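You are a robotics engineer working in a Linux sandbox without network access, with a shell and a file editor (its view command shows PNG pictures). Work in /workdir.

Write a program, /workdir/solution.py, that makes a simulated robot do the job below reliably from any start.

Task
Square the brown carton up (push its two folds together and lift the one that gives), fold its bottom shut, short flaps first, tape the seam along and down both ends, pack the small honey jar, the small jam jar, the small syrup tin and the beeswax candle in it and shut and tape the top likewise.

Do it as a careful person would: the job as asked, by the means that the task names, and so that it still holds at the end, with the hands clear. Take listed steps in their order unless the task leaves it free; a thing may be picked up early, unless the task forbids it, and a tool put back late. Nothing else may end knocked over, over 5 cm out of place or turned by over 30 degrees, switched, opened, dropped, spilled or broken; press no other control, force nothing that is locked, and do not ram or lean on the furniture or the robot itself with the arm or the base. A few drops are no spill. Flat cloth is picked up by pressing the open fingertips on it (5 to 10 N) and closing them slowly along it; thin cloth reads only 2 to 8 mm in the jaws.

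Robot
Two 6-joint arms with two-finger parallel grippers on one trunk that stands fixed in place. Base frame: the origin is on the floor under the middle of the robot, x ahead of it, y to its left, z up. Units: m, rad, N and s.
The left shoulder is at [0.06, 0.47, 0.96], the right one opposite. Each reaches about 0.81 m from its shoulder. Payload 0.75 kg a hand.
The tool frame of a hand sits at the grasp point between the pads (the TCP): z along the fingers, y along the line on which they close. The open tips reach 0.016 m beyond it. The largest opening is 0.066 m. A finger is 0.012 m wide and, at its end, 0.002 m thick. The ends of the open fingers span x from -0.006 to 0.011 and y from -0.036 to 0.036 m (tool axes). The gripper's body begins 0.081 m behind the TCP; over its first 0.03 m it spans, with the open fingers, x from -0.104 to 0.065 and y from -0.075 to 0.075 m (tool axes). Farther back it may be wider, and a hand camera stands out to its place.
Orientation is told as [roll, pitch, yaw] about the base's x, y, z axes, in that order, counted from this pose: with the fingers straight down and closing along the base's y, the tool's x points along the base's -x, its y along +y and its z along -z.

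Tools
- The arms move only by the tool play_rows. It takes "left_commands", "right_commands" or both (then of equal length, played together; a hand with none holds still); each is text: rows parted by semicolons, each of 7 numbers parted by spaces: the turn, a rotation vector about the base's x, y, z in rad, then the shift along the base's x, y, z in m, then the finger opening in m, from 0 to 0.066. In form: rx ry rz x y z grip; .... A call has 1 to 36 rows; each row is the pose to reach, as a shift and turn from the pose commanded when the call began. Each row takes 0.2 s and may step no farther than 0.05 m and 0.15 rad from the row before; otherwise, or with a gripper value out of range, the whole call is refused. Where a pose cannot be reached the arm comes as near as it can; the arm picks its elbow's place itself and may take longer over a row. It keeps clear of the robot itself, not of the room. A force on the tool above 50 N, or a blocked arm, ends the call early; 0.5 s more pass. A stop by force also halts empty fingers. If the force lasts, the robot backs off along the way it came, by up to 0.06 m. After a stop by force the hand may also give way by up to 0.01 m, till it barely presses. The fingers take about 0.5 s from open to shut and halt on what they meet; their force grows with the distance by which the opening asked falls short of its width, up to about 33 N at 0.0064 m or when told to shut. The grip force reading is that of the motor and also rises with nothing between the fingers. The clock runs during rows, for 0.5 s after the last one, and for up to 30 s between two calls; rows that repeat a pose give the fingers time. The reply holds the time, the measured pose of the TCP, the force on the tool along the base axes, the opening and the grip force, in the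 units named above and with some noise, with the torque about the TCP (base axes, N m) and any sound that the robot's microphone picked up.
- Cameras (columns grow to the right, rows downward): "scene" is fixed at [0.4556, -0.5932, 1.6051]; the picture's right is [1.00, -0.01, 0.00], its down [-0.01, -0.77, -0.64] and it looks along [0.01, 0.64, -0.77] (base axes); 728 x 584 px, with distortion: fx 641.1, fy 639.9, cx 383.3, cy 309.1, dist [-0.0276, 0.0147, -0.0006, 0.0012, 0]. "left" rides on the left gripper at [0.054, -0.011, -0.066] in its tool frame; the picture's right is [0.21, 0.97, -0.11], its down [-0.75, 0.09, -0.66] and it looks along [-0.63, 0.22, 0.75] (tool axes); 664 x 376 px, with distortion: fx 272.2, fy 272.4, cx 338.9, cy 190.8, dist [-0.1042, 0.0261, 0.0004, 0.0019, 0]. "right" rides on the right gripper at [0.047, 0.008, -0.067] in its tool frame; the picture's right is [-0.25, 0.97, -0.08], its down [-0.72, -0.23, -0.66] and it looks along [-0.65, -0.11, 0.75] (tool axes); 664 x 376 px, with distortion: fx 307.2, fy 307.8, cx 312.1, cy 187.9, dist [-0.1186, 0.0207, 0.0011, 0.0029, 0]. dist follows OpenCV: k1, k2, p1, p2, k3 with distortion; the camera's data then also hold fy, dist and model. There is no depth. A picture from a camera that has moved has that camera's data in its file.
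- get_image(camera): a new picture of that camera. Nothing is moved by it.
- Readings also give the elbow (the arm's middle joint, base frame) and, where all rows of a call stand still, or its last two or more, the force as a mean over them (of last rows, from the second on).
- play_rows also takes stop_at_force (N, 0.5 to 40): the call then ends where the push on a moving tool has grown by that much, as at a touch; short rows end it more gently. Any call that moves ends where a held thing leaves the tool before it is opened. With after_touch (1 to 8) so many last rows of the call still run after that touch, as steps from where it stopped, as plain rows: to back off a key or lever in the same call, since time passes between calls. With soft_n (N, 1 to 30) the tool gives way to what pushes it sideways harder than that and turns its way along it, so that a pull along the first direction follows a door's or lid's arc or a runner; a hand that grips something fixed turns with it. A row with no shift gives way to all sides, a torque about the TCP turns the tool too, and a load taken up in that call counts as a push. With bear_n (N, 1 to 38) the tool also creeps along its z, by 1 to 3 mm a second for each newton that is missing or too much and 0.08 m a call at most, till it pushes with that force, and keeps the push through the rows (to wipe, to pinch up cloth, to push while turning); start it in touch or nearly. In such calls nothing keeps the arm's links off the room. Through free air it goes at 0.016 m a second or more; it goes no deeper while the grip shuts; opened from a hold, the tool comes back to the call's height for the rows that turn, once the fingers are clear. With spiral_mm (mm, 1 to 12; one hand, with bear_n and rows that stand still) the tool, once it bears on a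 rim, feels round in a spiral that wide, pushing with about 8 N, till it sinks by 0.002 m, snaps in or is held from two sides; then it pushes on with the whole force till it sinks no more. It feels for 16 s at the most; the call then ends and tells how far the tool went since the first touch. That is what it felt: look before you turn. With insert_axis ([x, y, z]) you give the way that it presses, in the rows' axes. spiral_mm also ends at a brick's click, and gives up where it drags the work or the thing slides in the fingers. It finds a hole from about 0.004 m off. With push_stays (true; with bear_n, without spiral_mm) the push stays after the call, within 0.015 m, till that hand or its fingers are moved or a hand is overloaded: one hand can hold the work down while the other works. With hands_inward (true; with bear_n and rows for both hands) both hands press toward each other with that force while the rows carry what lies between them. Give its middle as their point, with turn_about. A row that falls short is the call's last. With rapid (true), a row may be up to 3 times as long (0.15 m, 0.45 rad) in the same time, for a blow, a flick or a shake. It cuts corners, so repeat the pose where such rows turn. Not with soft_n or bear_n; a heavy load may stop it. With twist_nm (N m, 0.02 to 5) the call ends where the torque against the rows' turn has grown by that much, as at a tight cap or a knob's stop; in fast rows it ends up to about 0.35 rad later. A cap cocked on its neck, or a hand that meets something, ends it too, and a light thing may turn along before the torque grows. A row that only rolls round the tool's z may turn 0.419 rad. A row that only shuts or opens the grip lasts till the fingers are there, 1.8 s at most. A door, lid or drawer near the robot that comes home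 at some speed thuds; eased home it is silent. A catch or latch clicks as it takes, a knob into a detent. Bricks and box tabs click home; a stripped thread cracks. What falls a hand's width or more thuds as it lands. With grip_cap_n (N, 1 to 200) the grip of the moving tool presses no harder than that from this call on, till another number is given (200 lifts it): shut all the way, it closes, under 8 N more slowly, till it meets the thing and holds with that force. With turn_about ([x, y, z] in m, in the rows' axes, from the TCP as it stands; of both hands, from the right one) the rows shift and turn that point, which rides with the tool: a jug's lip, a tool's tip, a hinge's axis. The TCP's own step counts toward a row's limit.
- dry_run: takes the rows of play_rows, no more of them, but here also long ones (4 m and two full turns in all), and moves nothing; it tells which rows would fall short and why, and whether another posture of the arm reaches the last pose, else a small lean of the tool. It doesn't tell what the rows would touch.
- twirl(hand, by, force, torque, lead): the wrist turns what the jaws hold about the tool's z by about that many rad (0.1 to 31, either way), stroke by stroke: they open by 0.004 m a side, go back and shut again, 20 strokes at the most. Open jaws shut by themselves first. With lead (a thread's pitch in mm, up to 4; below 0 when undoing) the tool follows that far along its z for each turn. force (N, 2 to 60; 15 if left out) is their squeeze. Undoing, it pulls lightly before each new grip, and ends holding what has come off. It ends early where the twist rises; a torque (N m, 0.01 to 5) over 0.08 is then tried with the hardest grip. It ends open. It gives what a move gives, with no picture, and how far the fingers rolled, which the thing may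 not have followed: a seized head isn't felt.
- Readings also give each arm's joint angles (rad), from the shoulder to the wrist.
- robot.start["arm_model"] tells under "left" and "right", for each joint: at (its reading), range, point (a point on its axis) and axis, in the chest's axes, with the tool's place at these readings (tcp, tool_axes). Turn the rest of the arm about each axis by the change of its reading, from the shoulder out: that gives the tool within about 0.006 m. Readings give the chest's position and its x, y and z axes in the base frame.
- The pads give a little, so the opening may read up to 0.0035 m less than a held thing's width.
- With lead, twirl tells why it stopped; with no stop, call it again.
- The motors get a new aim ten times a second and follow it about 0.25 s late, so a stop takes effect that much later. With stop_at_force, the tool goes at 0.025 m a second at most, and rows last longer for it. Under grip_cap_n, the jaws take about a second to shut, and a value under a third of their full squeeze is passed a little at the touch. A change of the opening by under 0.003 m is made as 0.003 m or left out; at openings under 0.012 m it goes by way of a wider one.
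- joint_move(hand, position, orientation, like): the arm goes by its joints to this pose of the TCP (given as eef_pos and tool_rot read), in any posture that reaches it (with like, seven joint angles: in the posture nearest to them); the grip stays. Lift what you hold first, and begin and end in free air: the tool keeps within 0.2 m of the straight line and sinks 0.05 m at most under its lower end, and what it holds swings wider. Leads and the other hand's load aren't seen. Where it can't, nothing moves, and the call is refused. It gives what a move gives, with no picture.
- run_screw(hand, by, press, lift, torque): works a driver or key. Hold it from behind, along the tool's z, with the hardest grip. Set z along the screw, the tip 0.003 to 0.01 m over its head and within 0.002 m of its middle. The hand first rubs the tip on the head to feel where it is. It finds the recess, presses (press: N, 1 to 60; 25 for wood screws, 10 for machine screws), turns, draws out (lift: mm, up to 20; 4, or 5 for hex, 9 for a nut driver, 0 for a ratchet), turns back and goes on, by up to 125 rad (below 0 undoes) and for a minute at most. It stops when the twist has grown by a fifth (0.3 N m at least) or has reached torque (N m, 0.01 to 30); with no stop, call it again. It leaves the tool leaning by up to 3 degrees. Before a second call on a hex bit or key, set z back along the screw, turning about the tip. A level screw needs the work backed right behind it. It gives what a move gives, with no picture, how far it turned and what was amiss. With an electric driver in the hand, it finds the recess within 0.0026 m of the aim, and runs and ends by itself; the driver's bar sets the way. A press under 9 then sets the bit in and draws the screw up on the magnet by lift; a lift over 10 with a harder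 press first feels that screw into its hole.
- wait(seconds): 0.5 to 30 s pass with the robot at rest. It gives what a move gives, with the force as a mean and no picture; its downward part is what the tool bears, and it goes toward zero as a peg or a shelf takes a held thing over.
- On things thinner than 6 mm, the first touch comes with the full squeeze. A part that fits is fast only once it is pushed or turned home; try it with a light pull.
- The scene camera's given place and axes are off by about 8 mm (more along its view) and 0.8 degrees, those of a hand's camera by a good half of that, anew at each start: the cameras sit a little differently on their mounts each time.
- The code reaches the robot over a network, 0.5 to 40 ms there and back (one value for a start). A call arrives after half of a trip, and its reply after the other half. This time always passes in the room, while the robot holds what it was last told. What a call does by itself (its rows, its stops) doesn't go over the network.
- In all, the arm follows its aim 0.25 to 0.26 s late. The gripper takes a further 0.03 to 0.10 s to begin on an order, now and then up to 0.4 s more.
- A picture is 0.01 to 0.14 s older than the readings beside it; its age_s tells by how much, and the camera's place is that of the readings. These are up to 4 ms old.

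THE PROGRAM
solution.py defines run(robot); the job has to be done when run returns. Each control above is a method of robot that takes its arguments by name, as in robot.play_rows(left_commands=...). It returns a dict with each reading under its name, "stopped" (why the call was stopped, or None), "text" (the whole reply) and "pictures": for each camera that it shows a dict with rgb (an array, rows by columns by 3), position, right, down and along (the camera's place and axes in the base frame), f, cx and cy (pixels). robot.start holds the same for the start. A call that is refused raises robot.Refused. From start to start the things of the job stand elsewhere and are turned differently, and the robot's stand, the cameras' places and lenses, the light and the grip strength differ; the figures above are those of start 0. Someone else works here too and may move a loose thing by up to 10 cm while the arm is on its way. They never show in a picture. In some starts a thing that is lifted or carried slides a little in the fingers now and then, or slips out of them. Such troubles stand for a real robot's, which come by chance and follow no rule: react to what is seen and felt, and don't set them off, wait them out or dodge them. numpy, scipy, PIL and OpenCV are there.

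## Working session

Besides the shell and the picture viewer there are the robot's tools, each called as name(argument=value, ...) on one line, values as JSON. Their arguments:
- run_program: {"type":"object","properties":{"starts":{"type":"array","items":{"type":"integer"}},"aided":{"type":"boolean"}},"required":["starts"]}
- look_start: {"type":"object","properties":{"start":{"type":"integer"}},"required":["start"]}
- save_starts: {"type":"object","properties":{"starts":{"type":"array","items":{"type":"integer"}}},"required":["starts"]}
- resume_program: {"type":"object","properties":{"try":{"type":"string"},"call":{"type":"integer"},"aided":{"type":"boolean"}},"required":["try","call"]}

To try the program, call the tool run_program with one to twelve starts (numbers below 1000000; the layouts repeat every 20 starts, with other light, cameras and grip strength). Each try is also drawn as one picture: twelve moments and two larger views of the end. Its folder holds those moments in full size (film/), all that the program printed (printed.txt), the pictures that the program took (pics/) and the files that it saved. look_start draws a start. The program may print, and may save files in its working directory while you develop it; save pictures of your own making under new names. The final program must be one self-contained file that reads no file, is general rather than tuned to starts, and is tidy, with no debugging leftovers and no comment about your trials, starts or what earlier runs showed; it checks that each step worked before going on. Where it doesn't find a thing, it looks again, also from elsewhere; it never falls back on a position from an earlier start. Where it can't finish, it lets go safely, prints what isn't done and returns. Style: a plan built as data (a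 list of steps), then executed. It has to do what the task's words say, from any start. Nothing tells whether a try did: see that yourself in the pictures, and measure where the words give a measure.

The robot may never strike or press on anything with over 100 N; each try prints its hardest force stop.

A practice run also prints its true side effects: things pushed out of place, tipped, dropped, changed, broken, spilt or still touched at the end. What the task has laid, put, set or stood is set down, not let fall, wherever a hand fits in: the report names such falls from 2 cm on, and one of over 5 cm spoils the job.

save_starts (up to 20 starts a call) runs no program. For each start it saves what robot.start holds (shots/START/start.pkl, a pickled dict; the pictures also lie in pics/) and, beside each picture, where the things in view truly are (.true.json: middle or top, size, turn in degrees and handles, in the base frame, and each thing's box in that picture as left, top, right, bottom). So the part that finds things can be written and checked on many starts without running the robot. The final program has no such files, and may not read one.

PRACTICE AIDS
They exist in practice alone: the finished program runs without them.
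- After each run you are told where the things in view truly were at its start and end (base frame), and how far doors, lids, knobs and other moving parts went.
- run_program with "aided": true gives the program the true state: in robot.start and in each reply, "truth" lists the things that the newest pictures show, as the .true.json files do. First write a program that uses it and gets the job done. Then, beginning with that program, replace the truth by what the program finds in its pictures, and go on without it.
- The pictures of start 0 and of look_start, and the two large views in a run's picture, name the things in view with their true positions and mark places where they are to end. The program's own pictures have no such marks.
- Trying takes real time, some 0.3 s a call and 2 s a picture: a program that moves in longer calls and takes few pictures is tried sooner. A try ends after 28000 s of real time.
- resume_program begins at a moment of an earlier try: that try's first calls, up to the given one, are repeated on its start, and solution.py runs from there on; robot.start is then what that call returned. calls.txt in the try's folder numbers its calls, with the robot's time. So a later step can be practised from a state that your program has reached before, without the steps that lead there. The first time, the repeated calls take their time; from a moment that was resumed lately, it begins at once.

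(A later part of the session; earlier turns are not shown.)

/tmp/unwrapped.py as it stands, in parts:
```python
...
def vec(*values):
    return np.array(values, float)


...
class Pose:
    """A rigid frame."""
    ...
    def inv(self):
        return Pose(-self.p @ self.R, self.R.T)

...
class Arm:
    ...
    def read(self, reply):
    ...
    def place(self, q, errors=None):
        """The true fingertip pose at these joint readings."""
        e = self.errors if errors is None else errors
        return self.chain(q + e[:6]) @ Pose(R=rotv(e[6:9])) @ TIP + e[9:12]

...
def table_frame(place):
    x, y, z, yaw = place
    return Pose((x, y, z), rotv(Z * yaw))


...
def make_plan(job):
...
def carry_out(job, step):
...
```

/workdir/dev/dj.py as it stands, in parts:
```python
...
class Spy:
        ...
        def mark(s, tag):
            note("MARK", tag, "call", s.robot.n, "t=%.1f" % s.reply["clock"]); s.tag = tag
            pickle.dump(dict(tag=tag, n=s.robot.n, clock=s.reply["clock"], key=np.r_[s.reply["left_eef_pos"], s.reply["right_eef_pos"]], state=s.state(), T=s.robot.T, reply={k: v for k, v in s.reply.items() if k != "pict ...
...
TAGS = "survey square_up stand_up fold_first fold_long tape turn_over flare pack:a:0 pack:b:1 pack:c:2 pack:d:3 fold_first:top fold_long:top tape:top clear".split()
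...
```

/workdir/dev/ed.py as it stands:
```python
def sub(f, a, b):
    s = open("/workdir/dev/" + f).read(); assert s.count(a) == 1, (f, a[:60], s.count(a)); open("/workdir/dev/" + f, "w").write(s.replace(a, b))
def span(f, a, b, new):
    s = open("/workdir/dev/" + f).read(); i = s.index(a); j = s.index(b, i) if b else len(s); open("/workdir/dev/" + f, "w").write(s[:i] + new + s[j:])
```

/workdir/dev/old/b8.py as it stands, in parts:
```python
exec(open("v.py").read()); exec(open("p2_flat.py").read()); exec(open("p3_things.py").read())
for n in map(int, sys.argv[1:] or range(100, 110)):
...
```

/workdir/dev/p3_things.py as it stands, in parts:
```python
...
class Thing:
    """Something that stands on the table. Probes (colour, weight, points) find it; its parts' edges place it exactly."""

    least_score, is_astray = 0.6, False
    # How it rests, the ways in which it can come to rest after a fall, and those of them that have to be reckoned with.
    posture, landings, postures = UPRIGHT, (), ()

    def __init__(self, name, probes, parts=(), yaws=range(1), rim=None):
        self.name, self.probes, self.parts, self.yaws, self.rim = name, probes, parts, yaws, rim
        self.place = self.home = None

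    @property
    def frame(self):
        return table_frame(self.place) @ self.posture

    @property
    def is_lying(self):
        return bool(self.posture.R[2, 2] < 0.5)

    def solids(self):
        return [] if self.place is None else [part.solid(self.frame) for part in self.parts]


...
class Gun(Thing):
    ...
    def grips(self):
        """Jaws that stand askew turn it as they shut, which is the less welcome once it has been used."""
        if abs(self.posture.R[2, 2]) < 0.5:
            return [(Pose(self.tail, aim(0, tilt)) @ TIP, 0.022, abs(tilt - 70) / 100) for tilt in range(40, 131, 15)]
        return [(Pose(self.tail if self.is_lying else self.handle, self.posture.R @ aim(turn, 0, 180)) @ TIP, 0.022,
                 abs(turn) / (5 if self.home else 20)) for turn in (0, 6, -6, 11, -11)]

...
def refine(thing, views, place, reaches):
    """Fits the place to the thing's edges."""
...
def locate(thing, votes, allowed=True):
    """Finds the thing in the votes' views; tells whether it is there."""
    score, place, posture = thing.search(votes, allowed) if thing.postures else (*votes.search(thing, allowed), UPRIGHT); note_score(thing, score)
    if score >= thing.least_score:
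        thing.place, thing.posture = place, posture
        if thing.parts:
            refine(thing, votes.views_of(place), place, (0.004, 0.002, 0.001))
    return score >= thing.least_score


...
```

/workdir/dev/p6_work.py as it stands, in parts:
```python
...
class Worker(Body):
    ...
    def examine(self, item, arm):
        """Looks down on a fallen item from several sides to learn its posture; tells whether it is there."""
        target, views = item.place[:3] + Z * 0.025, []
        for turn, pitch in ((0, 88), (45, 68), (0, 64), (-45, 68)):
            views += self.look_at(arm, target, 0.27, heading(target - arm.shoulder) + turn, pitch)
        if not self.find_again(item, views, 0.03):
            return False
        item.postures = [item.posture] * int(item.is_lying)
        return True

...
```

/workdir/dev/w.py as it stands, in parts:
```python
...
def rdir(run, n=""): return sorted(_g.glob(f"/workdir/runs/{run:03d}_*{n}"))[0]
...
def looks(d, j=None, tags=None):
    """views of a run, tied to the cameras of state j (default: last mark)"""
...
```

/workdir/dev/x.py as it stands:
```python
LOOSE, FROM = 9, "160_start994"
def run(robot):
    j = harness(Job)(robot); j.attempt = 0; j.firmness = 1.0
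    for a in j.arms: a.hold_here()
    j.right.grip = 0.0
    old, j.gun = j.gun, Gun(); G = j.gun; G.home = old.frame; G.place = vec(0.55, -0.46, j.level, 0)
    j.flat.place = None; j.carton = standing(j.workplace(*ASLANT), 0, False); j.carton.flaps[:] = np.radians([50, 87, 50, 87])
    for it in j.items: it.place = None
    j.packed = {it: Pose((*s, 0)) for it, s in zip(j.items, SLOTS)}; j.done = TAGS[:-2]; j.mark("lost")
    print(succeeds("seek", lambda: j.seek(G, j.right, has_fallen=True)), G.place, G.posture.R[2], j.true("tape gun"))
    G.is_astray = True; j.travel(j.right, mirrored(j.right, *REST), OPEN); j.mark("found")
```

```bash
cd /workdir/dev; grep -n "def " p7_job.py; sed -n '/def lift_gun/,/def pack/p' p7_job.py
```

```text
21:def path_of(arm, beats):
25:def apart(frame, other):
30:def standing(frame, shear=0.0, on_flaps=True):
38:    def __init__(self, robot):
43:    def workplace(self, azimuth, y, least_x=0.41):
51:    def squaring(self, x, stop_turn=0, pry_turn=0, pry_tilt=32):
56:        def stop(y, z):
59:        def pry(y, z, angle=0):
63:        def lift(*stages):
76:    def crack_open(self, beats, force):
80:        def squeeze(beat, push):
104:    def square_up(self):
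128:    def working_room(self):
135:    def make_room(self, paths, *more):
142:    def track(self, views):
152:    def inspect(self, *arms):
168:    def expect(self, shear, *flaps):
177:    def work(self, paths, step=0.012):
181:    def pinch(self, arm, pose, opening, *then):
187:    def let_go(self, arm):
190:    def stand_up(self):
196:        def tipping(tilt, y, azimuth):
216:    def bending(self, arm, side, path, extra=0.0):
221:    def against(self, arm, hold, side, path):
226:    def carry(self, paths, opening, force, carton):
238:    def slide(self, target):
244:            def sliding(tilt, lean):
252:    def drag(self, target, again):
257:        def preference(arm):
264:            def dragging(tilt, roll):
280:    def bring(self, station, leeway):
294:    def fold_first(self):
303:            def gripped(tilt):
315:        def push(angle, off=0.003):
334:    def fold_long(self):
344:        def gripped(tilt, *angles):
347:        def short(side, angle, reach, x=0.013):
350:        def far(turn, tilt):
353:        def near(turn, tilt):
386:    def lift_gun(self):
389:        def grasp():
403:    def laying_place(self):
410:    def turn_gun_up(self, frame):
429:    def take_gun(self):
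435:    def return_gun(self):
446:    def hoisted(self, pose):
452:    def straighten_gun(self, top):
458:        def nudge(turn, tilt):
468:    def gun_at(self, top, *station):
472:    def roller_over(self, top):
475:    def shift_gun(self, give, slide=0.0):
482:    def roll(self, top, stations, push=np.zeros(3)):
496:    def run_wall(self, top, stations, force, limit):
510:    def land(self, top, station):
520:    def start_strip(self, top, force):
530:    def run_seam(self, top, stations):
545:    def lay_tape(self):
551:        def astride(turn, tilt):
554:        def behind(tilt):
557:        def over_stand(z):
585:    def taping_place(self):
593:    def tape(self):
606:    def tape_found(self):
612:    def check_tape(self):
623:    def flipping(self, start, end):
634:    def turn_over(self):
643:    def flare(self):
648:            def flaring(tilt, turn):
657:    def packing(self, item, limit=4.0):
680:    def shift_for(self, plan, side):
698:    def pack(self, item):
721:    def check_packed(self, item):
729:    def back_off(self, arm):
731:        def room(shift):
739:    def clear_hands(self):
    def lift_gun(self):
        right, gun = self.right, self.gun

        def grasp():
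            ways = [way[1:] for way in self.grasps(gun) if way[1] is right]
            if not ways:
                raise Trouble("the right hand cannot get at the tape gun")
            return *ways[0], gun.is_lying and self.laying_place()

        for _ in range(3):
            frame = self.pick(gun, grasp)[-1]
            if not frame:
                self.go({right: [self.hoisted(right.goal + Z * -0.03)]}, step=0.01)
                return
            self.turn_gun_up(frame)
        raise Trouble("the tape gun stays upturned")

    def laying_place(self):
        for frame in self.free_frames(self.gun, UPRIGHT, self.working_room()):
            path = self.gun.laying(frame, 0.31)
            if norm((path[0].p - self.right.shoulder)[:2]) < 0.6 and self.sweep(self.right, path)[0] > 0.2:
                return frame
        raise Trouble("there is no room to turn the tape gun over")

    def turn_gun_up(self, frame):
        """Lifts the upturned gun by its tail till it hangs, rolls it half round, stands it on its nose and lays it down at the frame."""
        right, gun = self.right, self.gun
        held = (Pose(gun.tail, DOWN) @ TIP).inv()
        self.held[right] = gun, held, self.held[right][2]
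        right.bulk, right.load = carried(gun.balls, Pose(R=spin(Y, 90)) @ held), (gun.weight, np.zeros(3))
        self.go({right: [right.goal + (vec(*right.shoulder[:2], self.level + 0.293) - right.goal.p) * (0.2, 0.2, 1)]}, step=0.015)
        self.travel(right, right.place(GUN_DANGLING))
        self.travel(right, gun.laying(frame, 0.31)[0])
        for height in np.arange(0.285, 0.24, -0.005):
            self.go({right: gun.laying(frame, height)[:1]}, step=0.005)
            if right.pose.p[2] > right.goal.p[2] + 0.005:
                break
        self.go({right: gun.laying(frame, height + 0.005)}, step=0.012); note("laid from", height)
        self.put(right, frame + Z * 0.015)
        gun.is_astray = True
        self.release(right)
        self.seek(gun, right, has_fallen=True)

    def take_gun(self):
        right = self.right
        self.lift_gun()
        self.travel(right, right.place(GUN_UP))
        self.swing(right, right.place(GUN_READY), GUN_READY)

    def return_gun(self):
        right = self.right
        if right.q[4] < 0:
            self.travel(right, right.place(GUN_READY))
            self.swing(right, right.place(GUN_UP), GUN_UP)
        if right in self.held and self.held[right][0] is self.gun:
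            self.shift_gun(0)
            self.travel(right, self.hoisted(self.gun.home @ self.held[right][1].inv())); self.gunsay("hoisted %.4f" % (right.width - self.held[right][2]), Pose())
            self.put(right, self.gun.home)
            self.release(right)

    def hoisted(self, pose):
        """The hand's pose so high over this one that the gun's nose is free however it sags; from now on the arm allows for that."""
        right, held = self.right, self.held[self.right][1]
        right.bulk = np.vstack([carried(self.gun.balls, held @ self.gun.sagged(angle)) for angle in (0, 22, 45)])
        return pose + (Z * 0.17 + (right.shoulder - pose.p) * (0.065, 0.065, 0))

    def straighten_gun(self, top):
        """The heavy gun sags in the jaws when it is lifted; now that it hangs, a left fingertip pushes it back by its side plate."""
        left, right = self.arms
        self.travel(right, self.gun_at(top, 0.03, 0.09, 20))
        held = self.held[right][1]

        def nudge(turn, tilt):
            return [Pose(right.pose @ held @ self.gun.sagged(angle) @ self.gun.plate, top.R @ aim(turn, tilt)) for angle in (55, 40, 25, 10, 0)]

        first, *path = nudge(*self.easiest(left, nudge, variants((-130, -120), (75, 85, 65))))
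        self.travel(left, first, 0.0); self.gunsay("sagged", top)
        self.work({left: path}, step=0.01)
        self.settle({left: path[-1]}); self.gunsay("straight", top); self.peek("settled")
        self.go({left: [backed(path[-2], 0.06)]})
        right.bulk, self.held[right], self.give = carried(self.gun.balls, held), (self.gun, held, right.width), 0.0

    def gun_at(self, top, *station):
        """The hand's pose that has the roller at the station."""
        return top @ Pose(X * self.tape_aim) @ self.gun.rolling(*station) @ self.held[self.right][1].inv()

    def roller_over(self, top):
        return top.inv() @ self.right.pose @ self.held[self.right][1] @ self.gun.roller

    def shift_gun(self, give, slide=0.0):
        """Takes note that the gun stands turned in the jaws by that much; it walks out of them a little as it turns."""
        gun, held, width = self.held[self.right]
        turn, self.give, pivot = give - self.give, give, held.inv().p
        held = held @ Pose(pivot, spin(Z, turn)) @ Pose(X * (slide + 0.00027 * abs(turn)) - pivot)
        self.held[self.right] = gun, held, width

    def roll(self, top, stations, push=np.zeros(3)):
        """Takes the roller through the stations (y, z, lean) with a push; tells whether tape was heard to come off the roll.

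        A push on a wall may turn the gun in the jaws; how far shows in how much they are pried apart.
        """
        right = self.right
        _, held, width = self.held[right]
        path = [right.pressing(self.gun_at(top, *station), top.R @ push, held @ self.gun.roller) for station in stations]
        self.heard = ""
        self.go({right: path + path[-1:]}, step=0.008, turn=0.07)
        give = np.interp(right.width - width, (0.0002, 0.001, 0.0042, 0.0083, 0.014), (0, 5, 16, 23.5, 32))
        self.shift_gun(math.copysign(give, -stations[-1][0])); self.gunsay("roll", top)
        return "rip" in self.heard

    def run_wall(self, top, stations, force, limit):
        """Rolls along an end wall, pressing harder till the tape is heard to take; returns the roller's y at each station."""
        inward, felt = Y * -np.sign(stations[0][0]), []
        for station in stations:
            for _ in range(9):
                give = self.give
                taken = self.roll(top, [station], inward * force)
                is_firm = abs(self.give - give) < 2
                if taken or (is_firm and force > limit + self.attempt):
                    break
                force += 2 * is_firm
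            felt.append(self.roller_over(top)[1])
        return felt

    def land(self, top, station):
        """Presses the roller on the top, and farther in if it sinks past the edge; returns the top's frame, shifted likewise."""
        for _ in range(3):
            self.roll(top, [station], Z * -8)
            if self.roller_over(top)[2] > 0.004:
                return top
            top = top @ Pose(Y * 0.008)
            self.roll(top, station + vec((-0.016, 0.024, 0), (0, 0.024, 0)))
        raise Trouble("the roller has missed the top")

    def start_strip(self, top, force):
        """Lays the tape up the right end wall and onto the top; returns the top's frame as it was felt."""
        felt = self.run_wall(top, stroke((-WALL, -0.04, -50), (-WALL, 0.008, -50), 4), force, 8)
        top = top @ Pose(Y * np.clip(felt[2] + WALL, -0.003, 0.012))
        self.shift_gun(0)
        self.roll(top, ROUND_EDGE)
        top = self.land(top, SEAM_START)
        self.shift_gun(self.give, self.roller_over(top)[2] - 0.012)
        return top

    def run_seam(self, top, stations):
        """Rolls along the top. Tape takes only close to the seam, so till it is heard all the way, the roller tries again to either side.

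        Returns the top's frame, shifted toward where it took.
        """
        for aside in (0, -0.008, -0.016, 0.009):
            lane = top @ Pose(X * aside)
            if aside:
                self.roll(lane, stations[::-1] + (0, 0.02, 0))
                lane = self.land(lane, stations[0])
            self.roll(lane, stations, Z * -8)
            if self.heard.count("rip") >= np.ptp(stations[:, 0]) // 0.042:
                return top.blend(lane, 0.8)
        raise Trouble("the tape does not take on the seam")

    def lay_tape(self):
        """Lays one strip up the right end wall, along the seam and down the left end wall, and tears it off."""
        left, right = self.arms
        self.inspect(left)
        top = self.carton.top

        def astride(turn, tilt):
            return [top @ Pose((0, 0.02, z), aim(-90 + turn, tilt)) for z in (0.075, 0.02, 0.002)]

        def behind(tilt):
            return [top @ Pose((x, y, z), aim(-130, tilt)) for x, y, z in ((0.15, 0.06, 0.05), (0.035, -0.02, 0.03), (0.03, -0.02, 0.002))]

        def over_stand(z):
            return next((WALL, z, lean) for lean in range(65, 0, -2) if gap(hand_balls(self.gun_at(top, WALL, z, lean), 0), [STAND]) > 0)

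        self.straighten_gun(top)
        self.travel(right, self.gun_at(top, *BESIDE_WALL))
        over, lower, hold = astride(*self.easiest(left, astride, variants((0, -12), (45, 38, 30))))
        self.travel(left, over, OPEN)
        self.work({left: [lower, (hold, 0.04), left.pressing(hold, Z * -22 * self.firmness)]})
        self.carton.flaps[:] = rad(90); self.mark("start")
        top = self.start_strip(top, 6.5)
        if "snap" in self.heard:
            self.roll(top, [*ROUND_EDGE[::-1], BESIDE_WALL])
            top = self.start_strip(top, 8.5)
        top = self.run_seam(top, stroke(SEAM_START, (-0.04, 0.012, 0), 3))
        aside, lower, hold_again = behind(*self.easiest(left, behind, variants((45, 52, 38, 60))))
        self.go({left: [hold, over, (aside, 0.0)]}, step=0.02)
        self.carton.taped = True
        top = self.run_seam(top, stroke((-0.04, 0.012, 0), (0.095, 0.012, 28), 6))
        top = top @ Pose(Z * np.clip(self.roller_over(top)[2] - 0.012, -0.01, 0.003))
        self.roll(top, [(0.119, 0.012, 28)], Z * -8)
        self.roll(top, [(0.124, 0.036, 35), (WALL, 0.038, 60), (WALL + 0.015, 0.01, 65), (WALL + 0.012, -0.009, 65)])
        self.work({left: [lower, hold_again, left.pressing(hold_again, Z * -22 * self.firmness)]}, step=0.02)
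        down = [over_stand(z) for z in (-0.007, -0.027, -0.046)]
        self.run_wall(top, down, 4.5, 10)
        for station in (down[-1] + vec(0.022, 0, -13), (0.175, -0.035, 30), (0.175, 0.07, 30)):
            self.roll(top, [station])
        self.go({left: [hold_again, lower, aside]}, step=0.02)

    def taping_place(self):
        """The aslant workplace, drawn in as far as the gun needs to start clear of the leaflet."""
        for place in stroke(ASLANT, DRAWN_IN, 5):
            gun = standing(self.workplace(*place), 0, self.carton.on_flaps).top @ self.gun.rolling(*BESIDE_WALL)
            if gap(carried(self.gun.balls, gun), self.leaflet.solids()) > 0.03:
                break
        return place

    def tape(self):
        """Lays a strip, unless a whole one is there already, and leaves the gun where it came from."""
        if not self.attempt:
            self.tape_aim = 0.005
        if not (self.carton.taped and is_whole(*self.tape_found())):
            self.bring(self.taping_place(), 0.06 if self.carton.taped else 0.025); self.mark("aslant")
            self.travel(self.left, mirrored(self.left, *REST))
            self.take_gun(); self.mark("gun")
            self.lay_tape(); self.mark("laid")
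        elif self.gun.is_astray:
            self.lift_gun()
        self.return_gun()

    def tape_found(self):
        self.inspect()
        taped, shown = tape_seen(self.carton, self.views)
        self.carton.taped = taped.any(axis=1).mean() > 0.6
        return taped, shown

    def check_tape(self):
        """Checks the strip; if it lies to one side, a next one is aimed better."""
        taped, shown = self.tape_found()
        if self.carton.taped:
            self.tape_aim -= np.sum(taped * ACROSS_SEAM) / taped.sum()
        note("tape", "".join(".#"[int(a)] if b else " " for a, b in zip(taped[:, 12], shown[:, 12])), "aim %.4f" % self.tape_aim)
        if not is_whole(taped, shown):
            raise Trouble("the tape has gaps")

    # ------------------------------------------------------------ turning over and packing

    def flipping(self, start, end):
        """The paths on which the level fingers clamp the end walls, lift the carton and roll it half a turn.

        They are shut and press just to the open side of its balance point, so if it swings between them, it swings bottom down.
        """
        stages = [(start, 0.112, 0, 0.03), (start, 0.112, 0, 0), *((start.blend(end, turn / 180), 0.195, turn, 0) for turn in range(0, 181, 15)),
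                  (end, 0.079, 180, 0), (end, 0.089, 180, 0.025)]
        return {arm: [foot @ Pose((0, arm.side * (HALF_LENGTH + 0.002 + off), height),
                                  aim(-90 * arm.side, 90 if 0 < turn < 180 else 86, 180 + arm.side * (turn - 25)))
                      for foot, height, turn, off in stages] for arm in self.arms}

    def turn_over(self):
        """Brings the carton to where both hands can clamp it, and rolls it onto its taped bottom."""
        place = self.workplace(*MIDWAY)
        self.inspect()
        if apart(self.carton.foot, place) > 0.04:
            self.slide(place)
            self.inspect(); self.mark("across")
        self.carry(self.flipping(self.carton.foot, place), 0.0, 10, standing(place, 0, False))

    def flare(self):
        """Bends both long flaps a little outward, so that a hand passes between them."""
        self.bring(ACROSS, 0.06)
        carton, paths = self.carton, {}
        for arm, side in zip(self.arms, (2, 0)):
            def flaring(tilt, turn):
                stages = [(angle, 0.066) for angle in (deg(carton.flaps[side]) + 22, -10, -36, -36, 5)] + [(10, 0.11)]
                return [carton.frame @ Pose(carton.on_flap(side, *stage, -0.004), aim(turn - 90 * arm.side, tilt)) for stage in stages]

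            paths[arm] = flaring(*self.easiest(arm, flaring, variants((38, 30, 44), (0, -15, -30))))
            self.travel(arm, paths[arm][0], 0.0)
        self.work(paths)
        carton.flaps[LONG_FLAPS] = rad(-11)

    def packing(self, item, limit=4.0):
```

```bash
cd /workdir/dev; cat p8_plan.py; cat dj.py; cat mkx mkd mkf ck; cat w.py
```

```text
# ---------------------------------------------------------------- the plan

Step = collections.namedtuple("Step", "name act check", defaults=(None,))
TRIES = 5
# Ranges of a flap's angle.
UP, OUT, HALF_DOWN, DOWN_IN = (-45, 30), (-45, 3), (32, 100), (68, 160)


def make_plan(job):
    def shutting(face):
        return [Step(f"fold the {face}'s first short flap", job.fold_first, partial(job.expect, 6, UP, DOWN_IN, UP)),
                Step(f"fold the {face}'s other flaps", job.fold_long, partial(job.expect, 6, HALF_DOWN, DOWN_IN, HALF_DOWN, DOWN_IN)),
                Step(f"tape the {face}", job.tape, job.check_tape)]

    return [Step("find the carton, the things and the tape gun", job.survey),
            Step("square the carton up", job.square_up, partial(job.expect, 60)),
            Step("stand the carton bottom up", job.stand_up, partial(job.expect, 50)),
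            *shutting("bottom"),
            Step("turn the carton over", job.turn_over, partial(job.expect, 8, UP, UP, UP, UP)),
            Step("bend the top's long flaps out", job.flare, partial(job.expect, 8, OUT, UP, OUT, UP)),
            *(Step(f"pack the {item.name}", partial(job.pack, item), partial(job.check_packed, item)) for item in job.items),
            *shutting("top"),
            Step("take the hands clear", job.clear_hands)]


def succeeds(name, *actions):
    """Runs the actions till one of them fails, for whatever reason, and tells what went wrong."""
    try:
        for action in filter(None, actions):
            action()
    except Exception as trouble:
        print(f"Could not {name}: {trouble}"); note("TROUBLE", name, [f.lineno for f in traceback.extract_tb(trouble.__traceback__)][1:-1], str(trouble)[:90])
        return False
    return True


def carry_out(job, step):
    job.firmness = 1.0
    for job.attempt in range(TRIES):
        if succeeds(step.name, step.act, step.check):
            return True
        if not any(succeeds("take the hands clear", job.clear_hands) for _ in range(3)):
            break
    return False


def run(robot):
    job = Job(robot)
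    undone = list(itertools.dropwhile(partial(carry_out, job), make_plan(job)))
    print("Not done: " + "; ".join(step.name for step in undone) if undone else "The job is done.")


# ======== dev harness
import pickle, io, glob, os, time, traceback
np.set_printoptions(suppress=True, linewidth=200, precision=3)
def tdict(r): return {t["name"].replace("brown carton ", ""): t for t in (r.get("truth") or [])}
def flat_frame(T):
    a = np.array(T["back wall"]["pivot"]); b = np.array(T["left wall"]["centre"])
    ey = unit((b - a) * [1, 1, 0]); ex = np.cross(ey, Z); o = a + ey * 0.29; o[2] = a[2] - 0.0095
    return Pose(o, np.column_stack([ex, ey, Z]))
def ints(v): return "(" + ",".join("%d" % round(x) for x in v) + ")"
class Pk(pickle.Pickler):
    def persistent_id(s, o):
        if isinstance(o, type) and globals().get(o.__name__) is o and o.__module__ == Pose.__module__: return o.__name__
        if isinstance(o, Spy): return "robot"
class Unpk(pickle.Unpickler):
    def persistent_load(s, n): return None if n == "robot" else globals()[n]
def dumps(o):
    f = io.BytesIO(); Pk(f).dump(o); return f.getvalue()
def loads(b): return Unpk(io.BytesIO(b)).load()
def records(path):
    with open(path, "rb") as f:
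        while True:
            try: yield pickle.load(f)
            except EOFError: return
class Spy:
    """wraps the robot: keeps the truth, logs the pictures"""
    def __init__(s, robot): s.r = robot; s.start = robot.start; s.Refused = robot.Refused; s.T = tdict(robot.start); s.first = dict(s.T); s.n = 0; s.fresh = {}
    def __getattr__(s, name):
        def call(**k):
            r = getattr(s.r, name)(**k); s.n += 1; s.fresh = tdict(r); s.T.update(s.fresh); s.first = {**s.T, **s.first}; s.last = r
            if name != "get_image":
                odd = [l for l in r["text"].split("\n") if not l.startswith(("clock", "left_", "right_", "chest", "left joints", "right joints", "stops so"))]
                if odd: note("TEXT", s.n, " | ".join(odd)[:200])
            return r
        return call
def note_score(thing, score): thing.score = score
def note(*a):
    with open("notes.txt", "a") as f: print(*a, file=f)
def true_carton(T, M, like):
    """carton model from the truth, with the conventions of the model like"""
    k = {n: M @ np.array(T[n + " wall"]["centre"]) for n in ("left", "right", "back")}; c = (k["left"] + k["right"]) / 2; F = like.frame
    ey = unit(k["left"] - k["right"]); sy = np.sign(ey @ F.R[:, 1]); u = unit(k["back"] - c); su = np.sign(u @ F.R[:, 0])
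    C = Carton(np.r_[c[:2], like.place[2], rad(heading(ey * sy) - 90)]); C.on_flaps, C.lying = like.on_flaps, like.lying; C.shear[0] = math.asin(u @ ey * su * sy)
    end = "bottom" if like.on_flaps else "top"; names = [("back", "front")[int(su < 0)], ("left", "right")[int(sy < 0)], ("back", "front")[int(su > 0)], ("left", "right")[int(sy > 0)]]
    C.flaps = np.radians([T.get(f"{n} {end} flap", dict(now=0))["now"] for n in names]); C.dz = c[2] - C.frame.p[2]
    return C
def cdiff(C, D): return "%s yaw%.0f sh%.0f/%.0f fl%s/%s" % (ints((C.place - D.place)[:3] @ table_frame(D.place).R * 1000), deg(wrap(C.place[3] - D.place[3])), deg(C.shear[0]), deg(D.shear[0]), ints(np.degrees(C.flaps)), ints(np.degrees(D.flaps)))
def harness(Base):
    class DevJob(Base):
        def __init__(s, robot):
            super().__init__(Spy(robot)); s.M = Pose(); s.tag = "start"; s.done = []
            if robot.start["clock"] > 0.5:
                key = np.r_[robot.start["left_eef_pos"], robot.start["right_eef_pos"]]; best = (9, None)
                for f in sorted(glob.glob("/workdir/runs/%s/marks.pkl" % globals().get("FROM", "*")))[::-1][:80]:
                    for st in records(f):
                        d = norm(st["key"] - key) + 0.00002 * abs(st["clock"] - robot.start["clock"])
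                        if d < best[0]: best = (d, st, f)
                spy = s.robot; s.__dict__.update(loads(best[1]["state"])); s.inspected = None; s.robot = spy; spy.T = {**best[1]["T"], **spy.T}; s.take(dict(robot.start, stopped=None))
                print("resumed", best[2].split("/")[-2], best[1]["tag"], "%.4f" % best[0]); assert best[0] < globals().get("LOOSE", 0.02)
        def take(s, r):
            goals = [(a.goal, a.q_sent) for a in s.arms]; f = open("trace.txt", "a")
            try: super().take(r)
            finally:
                for a, (g, q) in zip(s.arms, goals): print(a.name[0].upper(), s.robot.n, ints(g.p * 1000), ints((a.pose.p - g.p) * 1000), "q" + ints(q * 100), ints((a.q - q) * 100), "F" + ints(a.force), "w%.4f/%.0f" % (a.width, r[a.name + "_gripper_force"]), file=f)
        def state(s): return dumps({k: v for k, v in s.__dict__.items() if k not in ("robot", "reply", "views")})
        def mark(s, tag):
            note("MARK", tag, "call", s.robot.n, "t=%.1f" % s.reply["clock"]); s.tag = tag
            pickle.dump(dict(tag=tag, n=s.robot.n, clock=s.reply["clock"], key=np.r_[s.reply["left_eef_pos"], s.reply["right_eef_pos"]], state=s.state(), T=s.robot.T, reply={k: v for k, v in s.reply.items() if k != "pictures"}), open("marks.pkl", "ab"))
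        def look(s, *eyes):
            views = []
            for eye in eyes:
                for v in super().look(eye):
                    views.append(v); p = s.robot.last["pictures"][v.camera.name]
                    pickle.dump(dict(n=s.robot.n, tag=s.tag, cam=v.camera.name, pic={k: x for k, x in p.items() if k != "rgb"}, T=dict(s.robot.T), fresh=list(s.robot.fresh), state=s.state()), open("looks.pkl", "ab"))
            return views
        def true(s, name): return next((t for k, t in s.robot.T.items() if name in k), None)
        def err(s, th):
            t = s.true(th.name)
            if th.place is None: return th.name[:2] + " MISS%.2f" % getattr(th, "score", 0)
            if not t: return th.name[:2] + "?"
            e = th.frame.inv() @ (s.M @ np.array(t["centre"])) * 1000; e[2] = (deg(th.place[3]) - t["yaw"] + 90) % 180 - 90
            return "%s%.2f/%d%s" % (th.name[:2], th.score, getattr(th, "support", 0), ints(e if len(th.yaws) > 1 else e[:2]))
        def survey(s):
            super().survey()
            if "back wall" in s.robot.T:
                s.M = s.flat.frame @ flat_frame(s.robot.T).inv(); pickle.dump(s.robot.first, open("truth.pkl", "wb"))
                note(ints((s.M @ s.flat.frame.p - s.flat.frame.p) * 1000), ints(s.table.half[:2] * 200), "scene" in s.cameras, *[s.err(t) for t in (s.gun, *s.items)])
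        def track(s, views):
            g = s.carton; r = super().track(views)
            try: note("track", "moved%.0f" % (apart(g.frame, s.carton.frame) * 1000), cdiff(s.carton, true_carton(s.robot.T, s.M, s.carton)) if s.robot.T else cdiff(s.carton, g))
            except KeyError: pass
            return r
        def peek(s, tag=None):
            tag = tag or "%s:%d" % [(f.name, f.lineno) for f in traceback.extract_stack()][-3]
            s.say(tag, F=s.carton.frame)
            if s.robot.T: note("   ", cdiff(s.carton, true_carton(s.robot.T, s.M, s.carton)).split(" fl")[0])
        def gunsay(s, tag, top):
            R = s.right; held = s.held[R][1]; G = R.pose @ held; g = s.robot.fresh.get("red tape gun"); t = ""
            if g and "handles" in g and s.carton:
                dc = G.inv() @ (s.M @ np.array(g["centre"])) - Z * 0.029; dh = G.inv() @ (s.M @ np.array(g["handles"][0])) - vec(-.094, -.0168, 0.029); w = np.cross(X, dc - dh) / 0.094
                D = true_carton(s.robot.T, s.M, s.carton).frame @ Pose(Z * (HALF_HEIGHT + CARD / 2))
                t = "true%s slip%s%s carton%s" % (ints(D.inv() @ (G @ Pose(dc + Z * 0.029, rotv(w)) @ (s.gun.roller - Z * 0.029)) * 1000), ints(dc * 1000), ints(np.degrees(w[1:])), ints(top.inv() @ D.p * 1000))
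            note(tag, ints(top.inv() @ (G @ s.gun.roller) * 1000), "F" + ints(R.force @ top.R), t, "g%.0f" % s.give)
        def pick(s, th, choose):
            r = super().pick(th, choose); note("picked", th.name, r[0].name, "w%.3f" % r[0].width, "score %.2f" % th.score, s.reply[r[0].name + "_gripper_force"]); return r
        def find_again(s, th, views, radius):
            ok = super().find_again(th, views, radius); note("again", len(views), ok, s.err(th) if s.robot.T else "%s %.2f" % (th.name, th.score)); return ok
        def angles(s):
            return " ".join("%s=%.0f" % ("".join(w[0] if w != "back" else "k" for w in n.split()[:2]), t["now"]) for n, t in sorted(s.robot.T.items()) if "now" in t and abs(t["now"]) > 1.6 and n not in ("back wall", "right wall"))
        def say(s, tag="", arms=None, F=Pose()):
            note(tag, *["%s%s e%s F%s" % (a.name[0].upper(), ints(F.inv() @ a.pose.p * 1000), ints((a.pose.p - a.goal.p) @ F.R * 1000), ints(a.force @ F.R)) for a in (s.arms if arms is None else arms)], s.angles())
    return DevJob
TAGS = "survey square_up stand_up fold_first fold_long tape turn_over flare pack:a:0 pack:b:1 pack:c:2 pack:d:3 fold_first:top fold_long:top tape:top clear".split()
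def dev_run(robot, last="clear"):
    j = harness(Job)(robot)
    for name, step in zip(TAGS, make_plan(j)):
        if name not in j.done:
            if not carry_out(j, step): print("NOT DONE", name); break
            j.done.append(name); j.mark(name)
        if name == last: print("reached", last); break
    return j
FOUND = []
def note_patch(share): FOUND[:] = [share]
def note_found(f): FOUND.append(f)
def note_mask(s): globals()["SIGHTS"] = s
def rep(it):
    F=FOUND[1:]; out="patch %.2f n%d"%(FOUND[0], len(SIGHTS) if F else 0)
    if not F: return out
    b=max(F,key=lambda f:f[0])
    for k,p in enumerate(it.landings):
        f=max((f for f in F if f[3] is p),key=lambda f:f[0],default=None)
        if f: out+=" | %s%d g%.0f f%.2f %s y%.0f"%("*"*(f is b),k,f[0],f[1],ints(f[2][:2]*1000),deg(f[2][3]))
    r=[f for f in F if f[3] is b[3] and abs(wrap(f[2][3]-b[2][3]))>2.5]
    if r and b[3] is not UPRIGHT: out+=" rev g%.0f"%max(f[0] for f in r)
    return out
#!/bin/bash
# mkx file.py : dev solution = parts + harness + experiment file
cd /workdir/dev; cat p[0-9]_*.py dj.py "$@" > ../solution.py; python3 -m py_compile ../solution.py; date
#!/bin/bash
# mkd [last step] : dev solution with the harness
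cd /workdir/dev; (cat p[0-9]_*.py dj.py; echo "def run(robot): dev_run(robot, \"${1:-clear}\")") > ../solution.py; python3 -m py_compile ../solution.py; date
#!/usr/bin/env python3
"""the final build: the parts without the notes, wrapped; mkf [target]"""
import ast, glob, re, sys, textwrap
W = 120
s = "".join(open(f).read() for f in sorted(glob.glob("/workdir/dev/p[0-9]_*.py")))
D = r"(?:self\.(?:say|mark|peek|gunsay)|note|note_\w+)\("
s = re.sub(r"(?m)^ *(?:else: )?" + D + r".*\n", "", s)
s = re.sub(r"(?m); " + D + r".*$", "", s)
def scan(line, stack):
    """break candidates (index, open columns) and the brackets left open"""
    stack, out, q = list(stack), [], None
    for i, c in enumerate(line):
        if q: q = None if c == q else q
        elif c in "\"'": q = c
        elif c in "([{": stack.append(i)
        elif c in ")]}": stack.pop()
        elif c == " " and stack and line[:i].strip(): out.append((i, list(stack)))
    return out, stack
def kind(line, i):
    rest = line[i + 1:]
    for k, words in ((0, ("for ",)), (0.3, ("if ", "and ", "or ")), (0.6, ("+ ", "& ", "| ", "else "))):
        if rest.startswith(words): return k
    if line[i - 1] == "," and not re.search(r"(for|lambda) [\w, ()*]*$", line[:i].rsplit(" in ", 1)[-1]): return 0.4
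out, stack, todo, doc = [], [], s.split("\n"), False
while todo:
    line = todo.pop(0); ind = " " * (len(line) - len(line.lstrip())); t = line.strip()
    if t.count('"""') == 1: doc = not doc
    if t.startswith("#"): out += textwrap.wrap(t[2:], W, initial_indent=ind + "# ", subsequent_indent=ind + "# "); continue
    if doc or '"""' in t:
        if len(line) > W and t.count('"""') == 2: out += textwrap.wrap(t[:-3], W - 8, initial_indent=ind, subsequent_indent=ind) + [ind + '"""']
        else: out += textwrap.wrap(t, W if len(line) <= W else W - 8, initial_indent=ind, subsequent_indent=ind) or [""]
        continue
    if len(line) > W:
        c = [(len(st) * 1.0 + kind(line, i) + 1.5 * (st[-1] + len(line) - i > W) + abs(i - (st[-1] + len(line) - i)) / 400, i, st[-1] + 1)
             for i, st in scan(line, stack)[0] if i <= W and kind(line, i) is not None and i - st[-1] > 10]
        if c:
            _, i, col = min(c); todo.insert(0, " " * col + line[i + 1:]); line = line[:i]
    stack = scan(line, stack)[1]; out.append(line)
t = "\n".join(out)
def shape(x): return re.sub(r"(\\n| )+", "", ast.dump(ast.parse(x)))
assert shape(s) == shape(t)
open(sys.argv[1] if len(sys.argv) > 1 else "/workdir/solution.py", "w").write(t); open("/tmp/unwrapped.py", "w").write(s)
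print(t.count("\n"), "lines; longest", sorted(map(len, out))[-5:])
#!/usr/bin/env python3
import ast,re,collections
s=open("/workdir/solution.py").read(); t=ast.parse(s)
used=collections.Counter()
for n in ast.walk(t):
    if isinstance(n,ast.Name) and isinstance(n.ctx,ast.Load): used[n.id]+=1
    if isinstance(n,ast.Attribute) and isinstance(n.ctx,ast.Load): used[n.attr]+=1
d=set()
for n in ast.walk(t):
    if isinstance(n,(ast.FunctionDef,ast.ClassDef)): d.add(n.name)
    if isinstance(n,ast.Name) and isinstance(n.ctx,ast.Store): d.add(n.id)
    if isinstance(n,ast.Attribute) and isinstance(n.ctx,ast.Store): d.add(n.attr)
    if isinstance(n,ast.arg): d.add(n.arg)
    if isinstance(n,ast.ExceptHandler) and n.name: d.add(n.name)
    if isinstance(n,ast.alias): d.add(n.asname or n.name)
import builtins
print("unused",[x for x in d if not used[x] and not x.startswith("_")])
print("undefined",{n.id for n in ast.walk(t) if isinstance(n,ast.Name) and n.id not in d and not hasattr(builtins,n.id)})
print([l.strip()[:80] for l in s.split("\n") if re.search(r"\b(truth|pickle|open\(|note\(|print\(|start \d|run \d|TODO)",l)])
"""offline: loads all parts + harness; looks(run_dir) rebuilds the views"""
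import glob as _g, os as _o, sys
for _f in sorted(_g.glob("/workdir/dev/p[0-9]_*.py")) + ["/workdir/dev/dj.py"]: exec(compile(open(_f).read(), _f, "exec"))
sys.path.insert(0, "/workdir/dev"); from plot import grid
def rdir(run, n=""): return sorted(_g.glob(f"/workdir/runs/{run:03d}_*{n}"))[0]
class State: pass
def state(blob):
    j = object.__new__(globals().get("Job", Worker)); j.__dict__.update(loads(blob)); return j
def looks(d, j=None, tags=None):
    """views of a run, tied to the cameras of state j (default: last mark)"""
    j = j or state(list(records(d + "/marks.pkl"))[-1]["state"]); cams = {c.name: c for c in j.cameras.values()}; out = []
    files = [f for f in sorted(_g.glob(d + "/pics/*.png"), key=lambda f: int(_o.path.basename(f).split("_")[0]))]; R = list(records(d + "/looks.pkl")); files = files[-len(R):]
    for r, f in zip(R, files):
        if r["cam"] not in cams or (tags and r["tag"] not in tags): continue
        assert r["cam"] in f
        then = state(r["state"]); c = cams[r["cam"]]
        if c.arm: a = getattr(then, c.name); keep = c.arm.reading, c.arm.q; c.arm.reading, c.arm.q = a.reading, a.q
        v = View(c, dict(r["pic"], rgb=cv2.imread(f)[..., ::-1].copy())); v.then, v.T, v.tag, v.n, v.fresh = then, r["T"], r["tag"], r["n"], r["fresh"]; out.append(v)
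        if c.arm: c.arm.reading, c.arm.q = keep
    return j, out
def draw(v, P=(), col=(0, 255, 0), im=None, s=1, px=False):
    if im is None: im = cv2.resize(v.rgb[..., ::-1], None, fx=s, fy=s, interpolation=cv2.INTER_CUBIC if s > 1 else cv2.INTER_AREA)
    if len(P):
        for u in (P if px else v.project(np.reshape(P, (-1, 3)))):
            if v.holds(u): cv2.circle(im, tuple((((u + .5) * s - .5) * 16).astype(int)), 16, col, -1, cv2.LINE_AA, 4)
    return im
def patch(v, im, c, r=0.05, size=100):
    k = r * v.focus[0] / (v.pose.inv() @ c)[2]; u = v.project(c); h = size / 2
    return cv2.warpAffine(im, np.array([[k / h, 0, u[0] - k], [0, k / h, u[1] - k]]), (size, size), flags=cv2.WARP_INVERSE_MAP | cv2.INTER_LINEAR)
```

```bash
cd /workdir/dev; cat > t.py <<'E'
exec(open("/workdir/dev/w.py").read())
note = lambda *a: None
j, V = looks(rdir(163)); G = j.gun; ims = []
t = V[-1].T.get("red tape gun"); print(t)
print(G.place, G.frame.inv() @ (j.M @ np.array(t["centre"])), G.frame.inv() @ (j.M @ np.array(t["handles"][0])))
for reaches in ((0.004, 0.002, 0.001), (0.012, 0.008, 0.004, 0.002, 0.001)):
    for VV in (V[3:7], V):
        p = G.place.copy(); refine(G, VV, p, reaches); F = table_frame(p) @ G.posture
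        print(p, F.inv() @ (j.M @ np.array(t["centre"])), F.inv() @ (j.M @ np.array(t["handles"][0])))
E
python3 t.py; cat ../runs/163*/notes.txt | tail -20; ls ../runs/163*
```

```text
{'name': 'red tape gun', 'centre': [0.621, -0.433, 0.821], 'size': [0.307, 0.125, 0.058], 'yaw': 97.0, 'tilt': 90, 'foot_top_z': [0.665, 0.977], 'handles': [[0.627, -0.481, 0.902]]}
[ 0.604 -0.422  0.735  1.729] [-0.009  0.011  0.022] [-0.102 -0.005  0.023]
[ 0.605 -0.422  0.735  1.71 ] [-0.009  0.011  0.022] [-0.102 -0.006  0.023]
[ 0.606 -0.424  0.735  1.71 ] [-0.008  0.01   0.023] [-0.1   -0.007  0.024]
[ 0.611 -0.431  0.735  1.707] [-0.003  0.004  0.027] [-0.096 -0.013  0.027]
[ 0.612 -0.433  0.735  1.702] [-0.001  0.002  0.027] [-0.094 -0.014  0.028]
MARK lost call 0 t=863.0
again 3 True ta0.97/0(-7,9,1)
easiest look -10 0
easiest look 0 30
easiest look 0 0
easiest look 0 0
again 4 True ta0.89/0(-9,11,2)
MARK found call 15 t=878.5
calls.txt
film
film.png
looks.pkl
marks.pkl
notes.txt
pics
printed.txt
solution.py
trace.txt
```

```bash
cd /workdir/dev; cat > e.py <<'E'
from ed import *
sub("p3_things.py", "    least_score, is_astray = 0.6, False\n", "    least_score, reaches, is_astray = 0.6, (0.004, 0.002, 0.001), False\n")
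sub("p3_things.py", "place, (0.004, 0.002, 0.001))", "place, thing.reaches)")
sub("p3_things.py", """    @property
    def vantages(self):
        return [Pose(vec(tilt / 700""", """    @property
    def is_on_nose(self):
        return bool(abs(self.posture.R[2, 2]) < 0.5)

    @property
    def reaches(self):
        return (0.012, 0.008) * self.is_on_nose + Thing.reaches

    @property
    def vantages(self):
        return [Pose(vec(tilt / 700""")
sub("p3_things.py", "        if abs(self.posture.R[2, 2]) < 0.5:\n            return [(Pose(self.tail, aim", "        if self.is_on_nose:\n            return [(Pose(self.tail, aim")
sub("p6_work.py", "target, views = item.place[:3] + Z * 0.025, []", "target, views = item.frame @ item.balls[:, :3].mean(axis=0), []")
sub("p7_job.py", "Lifts the upturned gun by its tail till it hangs, rolls it half round, stands it on its nose and lays it down at the frame.", "Lifts the fallen gun by its tail till it hangs, rolls it the right way round, stands it on its nose and lays it down at the frame.")
E
PYTHONPATH=. python3 e.py; cat >> x.py <<'E'
    for k in (14, 15): print(carry_out(j, make_plan(j)[k])); j.mark(TAGS[k])
E
./mkx x.py; sed -n '/def packing/,$p' p7_job.py; sed -n 1,50p p7_job.py
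```

```text
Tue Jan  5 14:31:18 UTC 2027
    def packing(self, item, limit=4.0):
        """A grasp of the item, and a frame in a free slot at which that hand can set it down."""
        floor = self.carton.frame @ Pose(Z * (1.5 * CARD - HALF_HEIGHT))
        walls = self.carton.solids()
        others = [part.solid(floor @ place) for other, place in self.packed.items() for part in other.parts]
        slots = [slot for slot in SLOTS[:2 if len(self.packed) < 2 else 4] if all(norm(place.p[:2] - slot) > 0.03 for place in self.packed.values())]
        kinds = {(arm, *grip.R[2].round(2), width): (cost, arm, grip, width) for cost, arm, grip, width in self.grasps(item)[::-1]}
        options = []
        for (cost, arm, grip, width), slot, azimuth in itertools.product(kinds.values(), slots, range(0, 360, 15)):
            place = Pose((*slot, 0), spin(Z, azimuth - heading(grip.R[:, 2])))
            pose = floor @ place @ grip
            slack = min(ease(arm, pose + Z * rise) for rise in (0, 0.1, 0.21))
            if slack > 0.04 and gap(carried(item.balls, floor @ place), others) > 0:
                balls = np.vstack([hand_balls(pose + Z * rise, width + 0.008) for rise in np.arange(0, 0.1, 0.015)])
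                strain = arm.strain(arm.joints(pose + Z * 0.21))
                tightness = (200 * max(0, 0.016 - gap(balls, walls)) + 30 * max(0, 0.005 - gap(balls, others))
                             + 3 * max(0, strain - 8.1))
                if tightness < limit:
                    options.append((cost + tightness + max(0, 0.3 - slack), arm, grip, width, floor, place))
        if not options:
            raise Trouble(f"no hand gets the {item.name} into the carton")
        return min(options, key=lambda option: option[0])[1:]

    def shift_for(self, plan, side):
        """Leaves the carton where it is or draws it to where the plan works out, toward that side if it can; tells whether it does."""
        here = self.carton.place
        for y in (None, *vec(0.06, 0.09, 0.02, -0.02, -0.06, -0.09) * side):
            station = (90, y) if y else None
            if station:
                self.carton.place = np.r_[self.workplace(*station).p, 0]
            try:
                plan()
            except Trouble:
                continue
            finally:
                self.carton.place = here
            if station:
                self.bring(station, 0.02)
            return True
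        return False

    def pack(self, item):
        if item in self.packed:
            return
        side = np.sign(item.place[1])
        self.inspect()
        if not any(self.shift_for(lambda: self.packing(item, limit), side) for limit in (1.2, 2.2)):
            wanted = np.c_[[self.workplace(90, 0.09 * side).p, item.frame.p], (0.15, 0.02)]
            self.shift_for(lambda: self.parking(item, wanted), -side)
            self.set_aside(item, wanted)
            self.shift_for(lambda: self.packing(item, 2.2), side)
        arm, _, _, floor, place = self.pick(item, lambda: self.packing(item))
        pose = floor @ place @ self.held[arm][1].inv()
        if ease(arm, arm.goal + Z * 0.05) > 0.02:
            self.go({arm: [arm.goal + Z * 0.05]}, step=0.01)
        self.travel(self.other(arm), mirrored(self.other(arm), *REST))
        self.travel(arm, pose + Z * 0.21)
        self.go({arm: [pose + Z * 0.09] * 2}, step=0.02)
        self.settle({arm: pose + Z * 0.09}, 0.002, 2)
        self.put(arm, floor @ place)
        self.packed[item], item.home, item.place = place, item.frame, None
        self.release(arm); self.mark("put")
        self.go({arm: [pose + Z * 0.18]})

    def check_packed(self, item):
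        """Checks that the spot where the item was felt to stand lies between the carton's walls as they are now seen."""
        self.inspect()
        if np.any(np.abs(self.carton.frame.inv() @ item.home.p)[:2] > (HALF_WIDTH, HALF_LENGTH)):
            item.place = np.r_[item.home.p[:2], self.level, 0]
            del self.packed[item]
            raise Trouble(f"the {item.name} is not in the carton")

    def back_off(self, arm):
        """Takes all push off the hand, lets go of card, and draws the hand back or up from what it touches."""
        def room(shift):
            return [gap(hand_balls(arm.pose + shift * share, arm.width), self.obstacles()) for share in (0, 0.25, 0.5, 0.75, 1)]

        self.go({arm: [arm.pose] + [0.03] * 3 * arm.has_card})
        shift = max(arm.pose.R[:, 2] * -0.045 + Z * 0.01, Z * 0.05, key=lambda shift: sum(room(shift)))
        if room(shift)[0] < 0.01:
            self.go({arm: [arm.pose + shift]}, step=0.015)

    def clear_hands(self):
        """Sets down what the hands hold, looks where that or what they have lost has come to lie, and brings them to rest."""
        lost = {arm: self.held[arm] for arm in self.emptied()}
        for arm, (thing, held, _) in lost.items():
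            thing.place = np.r_[(arm.pose @ held).p[:2], self.level, 0]
            self.empty(arm)
        for arm in self.arms:
            with contextlib.suppress(Trouble):
                self.back_off(arm)
            if arm is self.right:
                self.return_gun()
            if arm in self.held:
                lost[arm] = self.held[arm]
                self.set_down(arm, self.held[arm][0].home, 0.05)
            if arm in lost:
                thing = lost[arm][0]
                self.seek(thing, arm, has_fallen=True)
                thing.is_astray = apart(thing.frame, thing.home) > 0.035
            self.travel(arm, mirrored(arm, *REST), OPEN)


# ---------------------------------------------------------------- the job

# Where the carton is worked on: the azimuth of its seam, and the y and the least x of its middle.
MIDWAY, ACROSS, ASLANT, DRAWN_IN = (90, 0.0, 0.41), (90, -0.04, 0.41), (133, -0.07, 0.41), (128, -0.08, 0.35)
# The posture in which the right wrist bends through to its other side, with the gun hanging nose down.
GUN_UP = vec(0.0, -0.05, 1.85, 0, 0.3, -0.5)
GUN_READY = GUN_UP * (1, 1, 1, 1, -1, 1)
# The posture in which a gun that is held by its tail swings through to the fingers' other side.
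GUN_DANGLING = vec(0.0, -0.5, 2.2, 0, 0.3, 2.9)
# Stations of the gun's roller: y along the seam, z over the top, and by how many degrees the handle leads.
WALL = HALF_LENGTH + 0.014
BESIDE_WALL = (-WALL - 0.03, -0.036, -50)
ROUND_EDGE = [(-WALL - 0.012, 0.016, -45), (-WALL + 0.003, 0.038, -20), (-0.105, 0.036, 0)]
SEAM_START = vec(-0.105, 0.012, 0)
# Places in the carton that the left short flap passes when it is folded in.
SLOTS = ((0.034, -0.07), (-0.03, -0.052), (0.036, 0.003), (-0.034, 0.011))


def path_of(arm, beats):
    return [point for beat in beats.values() for point in beat.get(arm, ())]


def apart(frame, other):
    """How far the carton's ends move from one frame to the other."""
    return max(norm(frame @ end - other @ end) for end in (Y * HALF_LENGTH, Y * -HALF_LENGTH))


def standing(frame, shear=0.0, on_flaps=True):
    carton = Carton(np.r_[frame.p, rad(heading(frame.R[:, 0]))])
    carton.shear[0], carton.on_flaps = rad(shear), on_flaps
    return carton


class Job(Worker):

    def __init__(self, robot):
        super().__init__(robot)
        self.packed, self.give, self.tape_aim = {}, 0.0, 0.0
        self.views, self.inspected = [], None

    def workplace(self, azimuth, y, least_x=0.41):
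        """A frame on the table for the carton, its seam at this azimuth, as near to the robot as the table's edge allows."""
        for x in np.arange(least_x, 0.53, 0.005):
            frame = Pose((x, y, self.level), spin(Z, azimuth - 90))
            if self.table.distance(frame @ ring(0.095, -0.1)).max() < 0:
                break
        return frame
```

resume_program(try="159_start994", call=428, aided=true)

```text
start 994: the program ran to its end; ended at 1102 s after 116 calls; force stops 0; side effects: none; picture: runs/164_start994/film.png
truly, at the start (base frame, m): brown carton middle [0.427, 0.095, 0.736], turned -103.0 degrees; small honey jar middle [0.278, 0.257, 0.768], turned 31.0 degrees; brown carton inside top [0.383, 0.105, 0.823], turned -103.0 degrees; small jam jar middle [0.535, -0.313, 0.765], turned -167.0 degrees; small syrup tin middle [0.387, 0.31, 0.77], turned -9.0 degrees; beeswax candle middle [0.296, -0.29, 0.763], turned 106.0 degrees; brown carton left bottom flap middle [0.347, 0.15, 0.743], turned to 0.0 degrees (shut 90.0, open 0.0); brown carton left wall middle [0.435, 0.129, 0.743], turned to 2.0 degrees (shut 90.0, open 0.0); brown carton front bottom flap middle [0.335, 0.117, 0.736], turned to 0.0 degrees (shut 90.0, open 0.0); brown carton back bottom flap middle [0.297, -0.049, 0.746], turned to 0.0 degrees (shut 90.0, open 0.0); brown carton back wall middle [0.388, -0.07, 0.746], turned to 178.0 degrees (shut 90.0, open 0.0); brown carton left top flap middle [0.522, 0.109, 0.743], turned to 0.0 degrees (shut 90.0, open 0.0); brown carton front top flap middle [0.518, 0.074, 0.736], turned to 0.0 degrees (shut 90.0, open 0.0); brown carton back top flap middle [0.479, -0.092, 0.746], turned to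 0.0 degrees (shut 90.0, open 0.0); carton leaflet middle [0.717, 0.044, 0.867], turned -87.0 degrees
truly, at the end (base frame, m): brown carton middle [0.475, -0.006, 0.786], turned -44.0 degrees; red tape gun middle [0.426, -0.421, 0.763], turned -3.0 degrees; brown carton back wall middle [0.357, -0.133, 0.786], turned to 91.5 degrees (shut 90.0, open 0.0); brown carton back top flap middle [0.387, -0.102, 0.837], turned to 90.2 degrees (shut 90.0, open 0.0); brown carton right wall middle [0.503, -0.155, 0.786], turned to 88.5 degrees (shut 90.0, open 0.0)
truly, parts that move: brown carton left bottom flap turns from 90 (shut) to 0 (open) degrees: 0 at the start, 0 to 0 on the way, 0 at the end; brown carton left wall turns from 90 (shut) to 0 (open) degrees: 2 at the start, 2 to 88.5 on the way, 88.5 at the end; brown carton front bottom flap turns from 90 (shut) to 0 (open) degrees: 0 at the start, 0 to 0 on the way, 0 at the end; brown carton back bottom flap turns from 90 (shut) to 0 (open) degrees: 0 at the start, 0 to 0 on the way, 0 at the end; brown carton back wall turns from 90 (shut) to 0 (open) degrees: 178 at the start, 91.5 to 178 on the way, 91.5 at the end; brown carton left top flap turns from 90 (shut) to 0 (open) degrees: 0 at the start, 0 to 90 on the way, 90 at the end; brown carton front top flap turns from 90 (shut) to 0 (open) degrees: 0 at the start, 0 to 90.3 on the way, 90.3 at the end; brown carton back top flap turns from 90 (shut) to 0 (open) degrees: 0 at the start, 0 to 90.3 on the way, 90.2 at the end
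resumed 160_start994 survey 0.3090
True [ 0.611 -0.435  0.735  1.723] [-0.755 -0.656  0.   ] {'name': 'red tape gun', 'centre': [0.621, -0.433, 0.821], 'size': [0.307, 0.125, 0.058], 'yaw': 97.0, 'tilt': 90, 'foot_top_z': [0.665, 0.977], 'handles': [[0.627, -0.481, 0.902]]}
True
True
```

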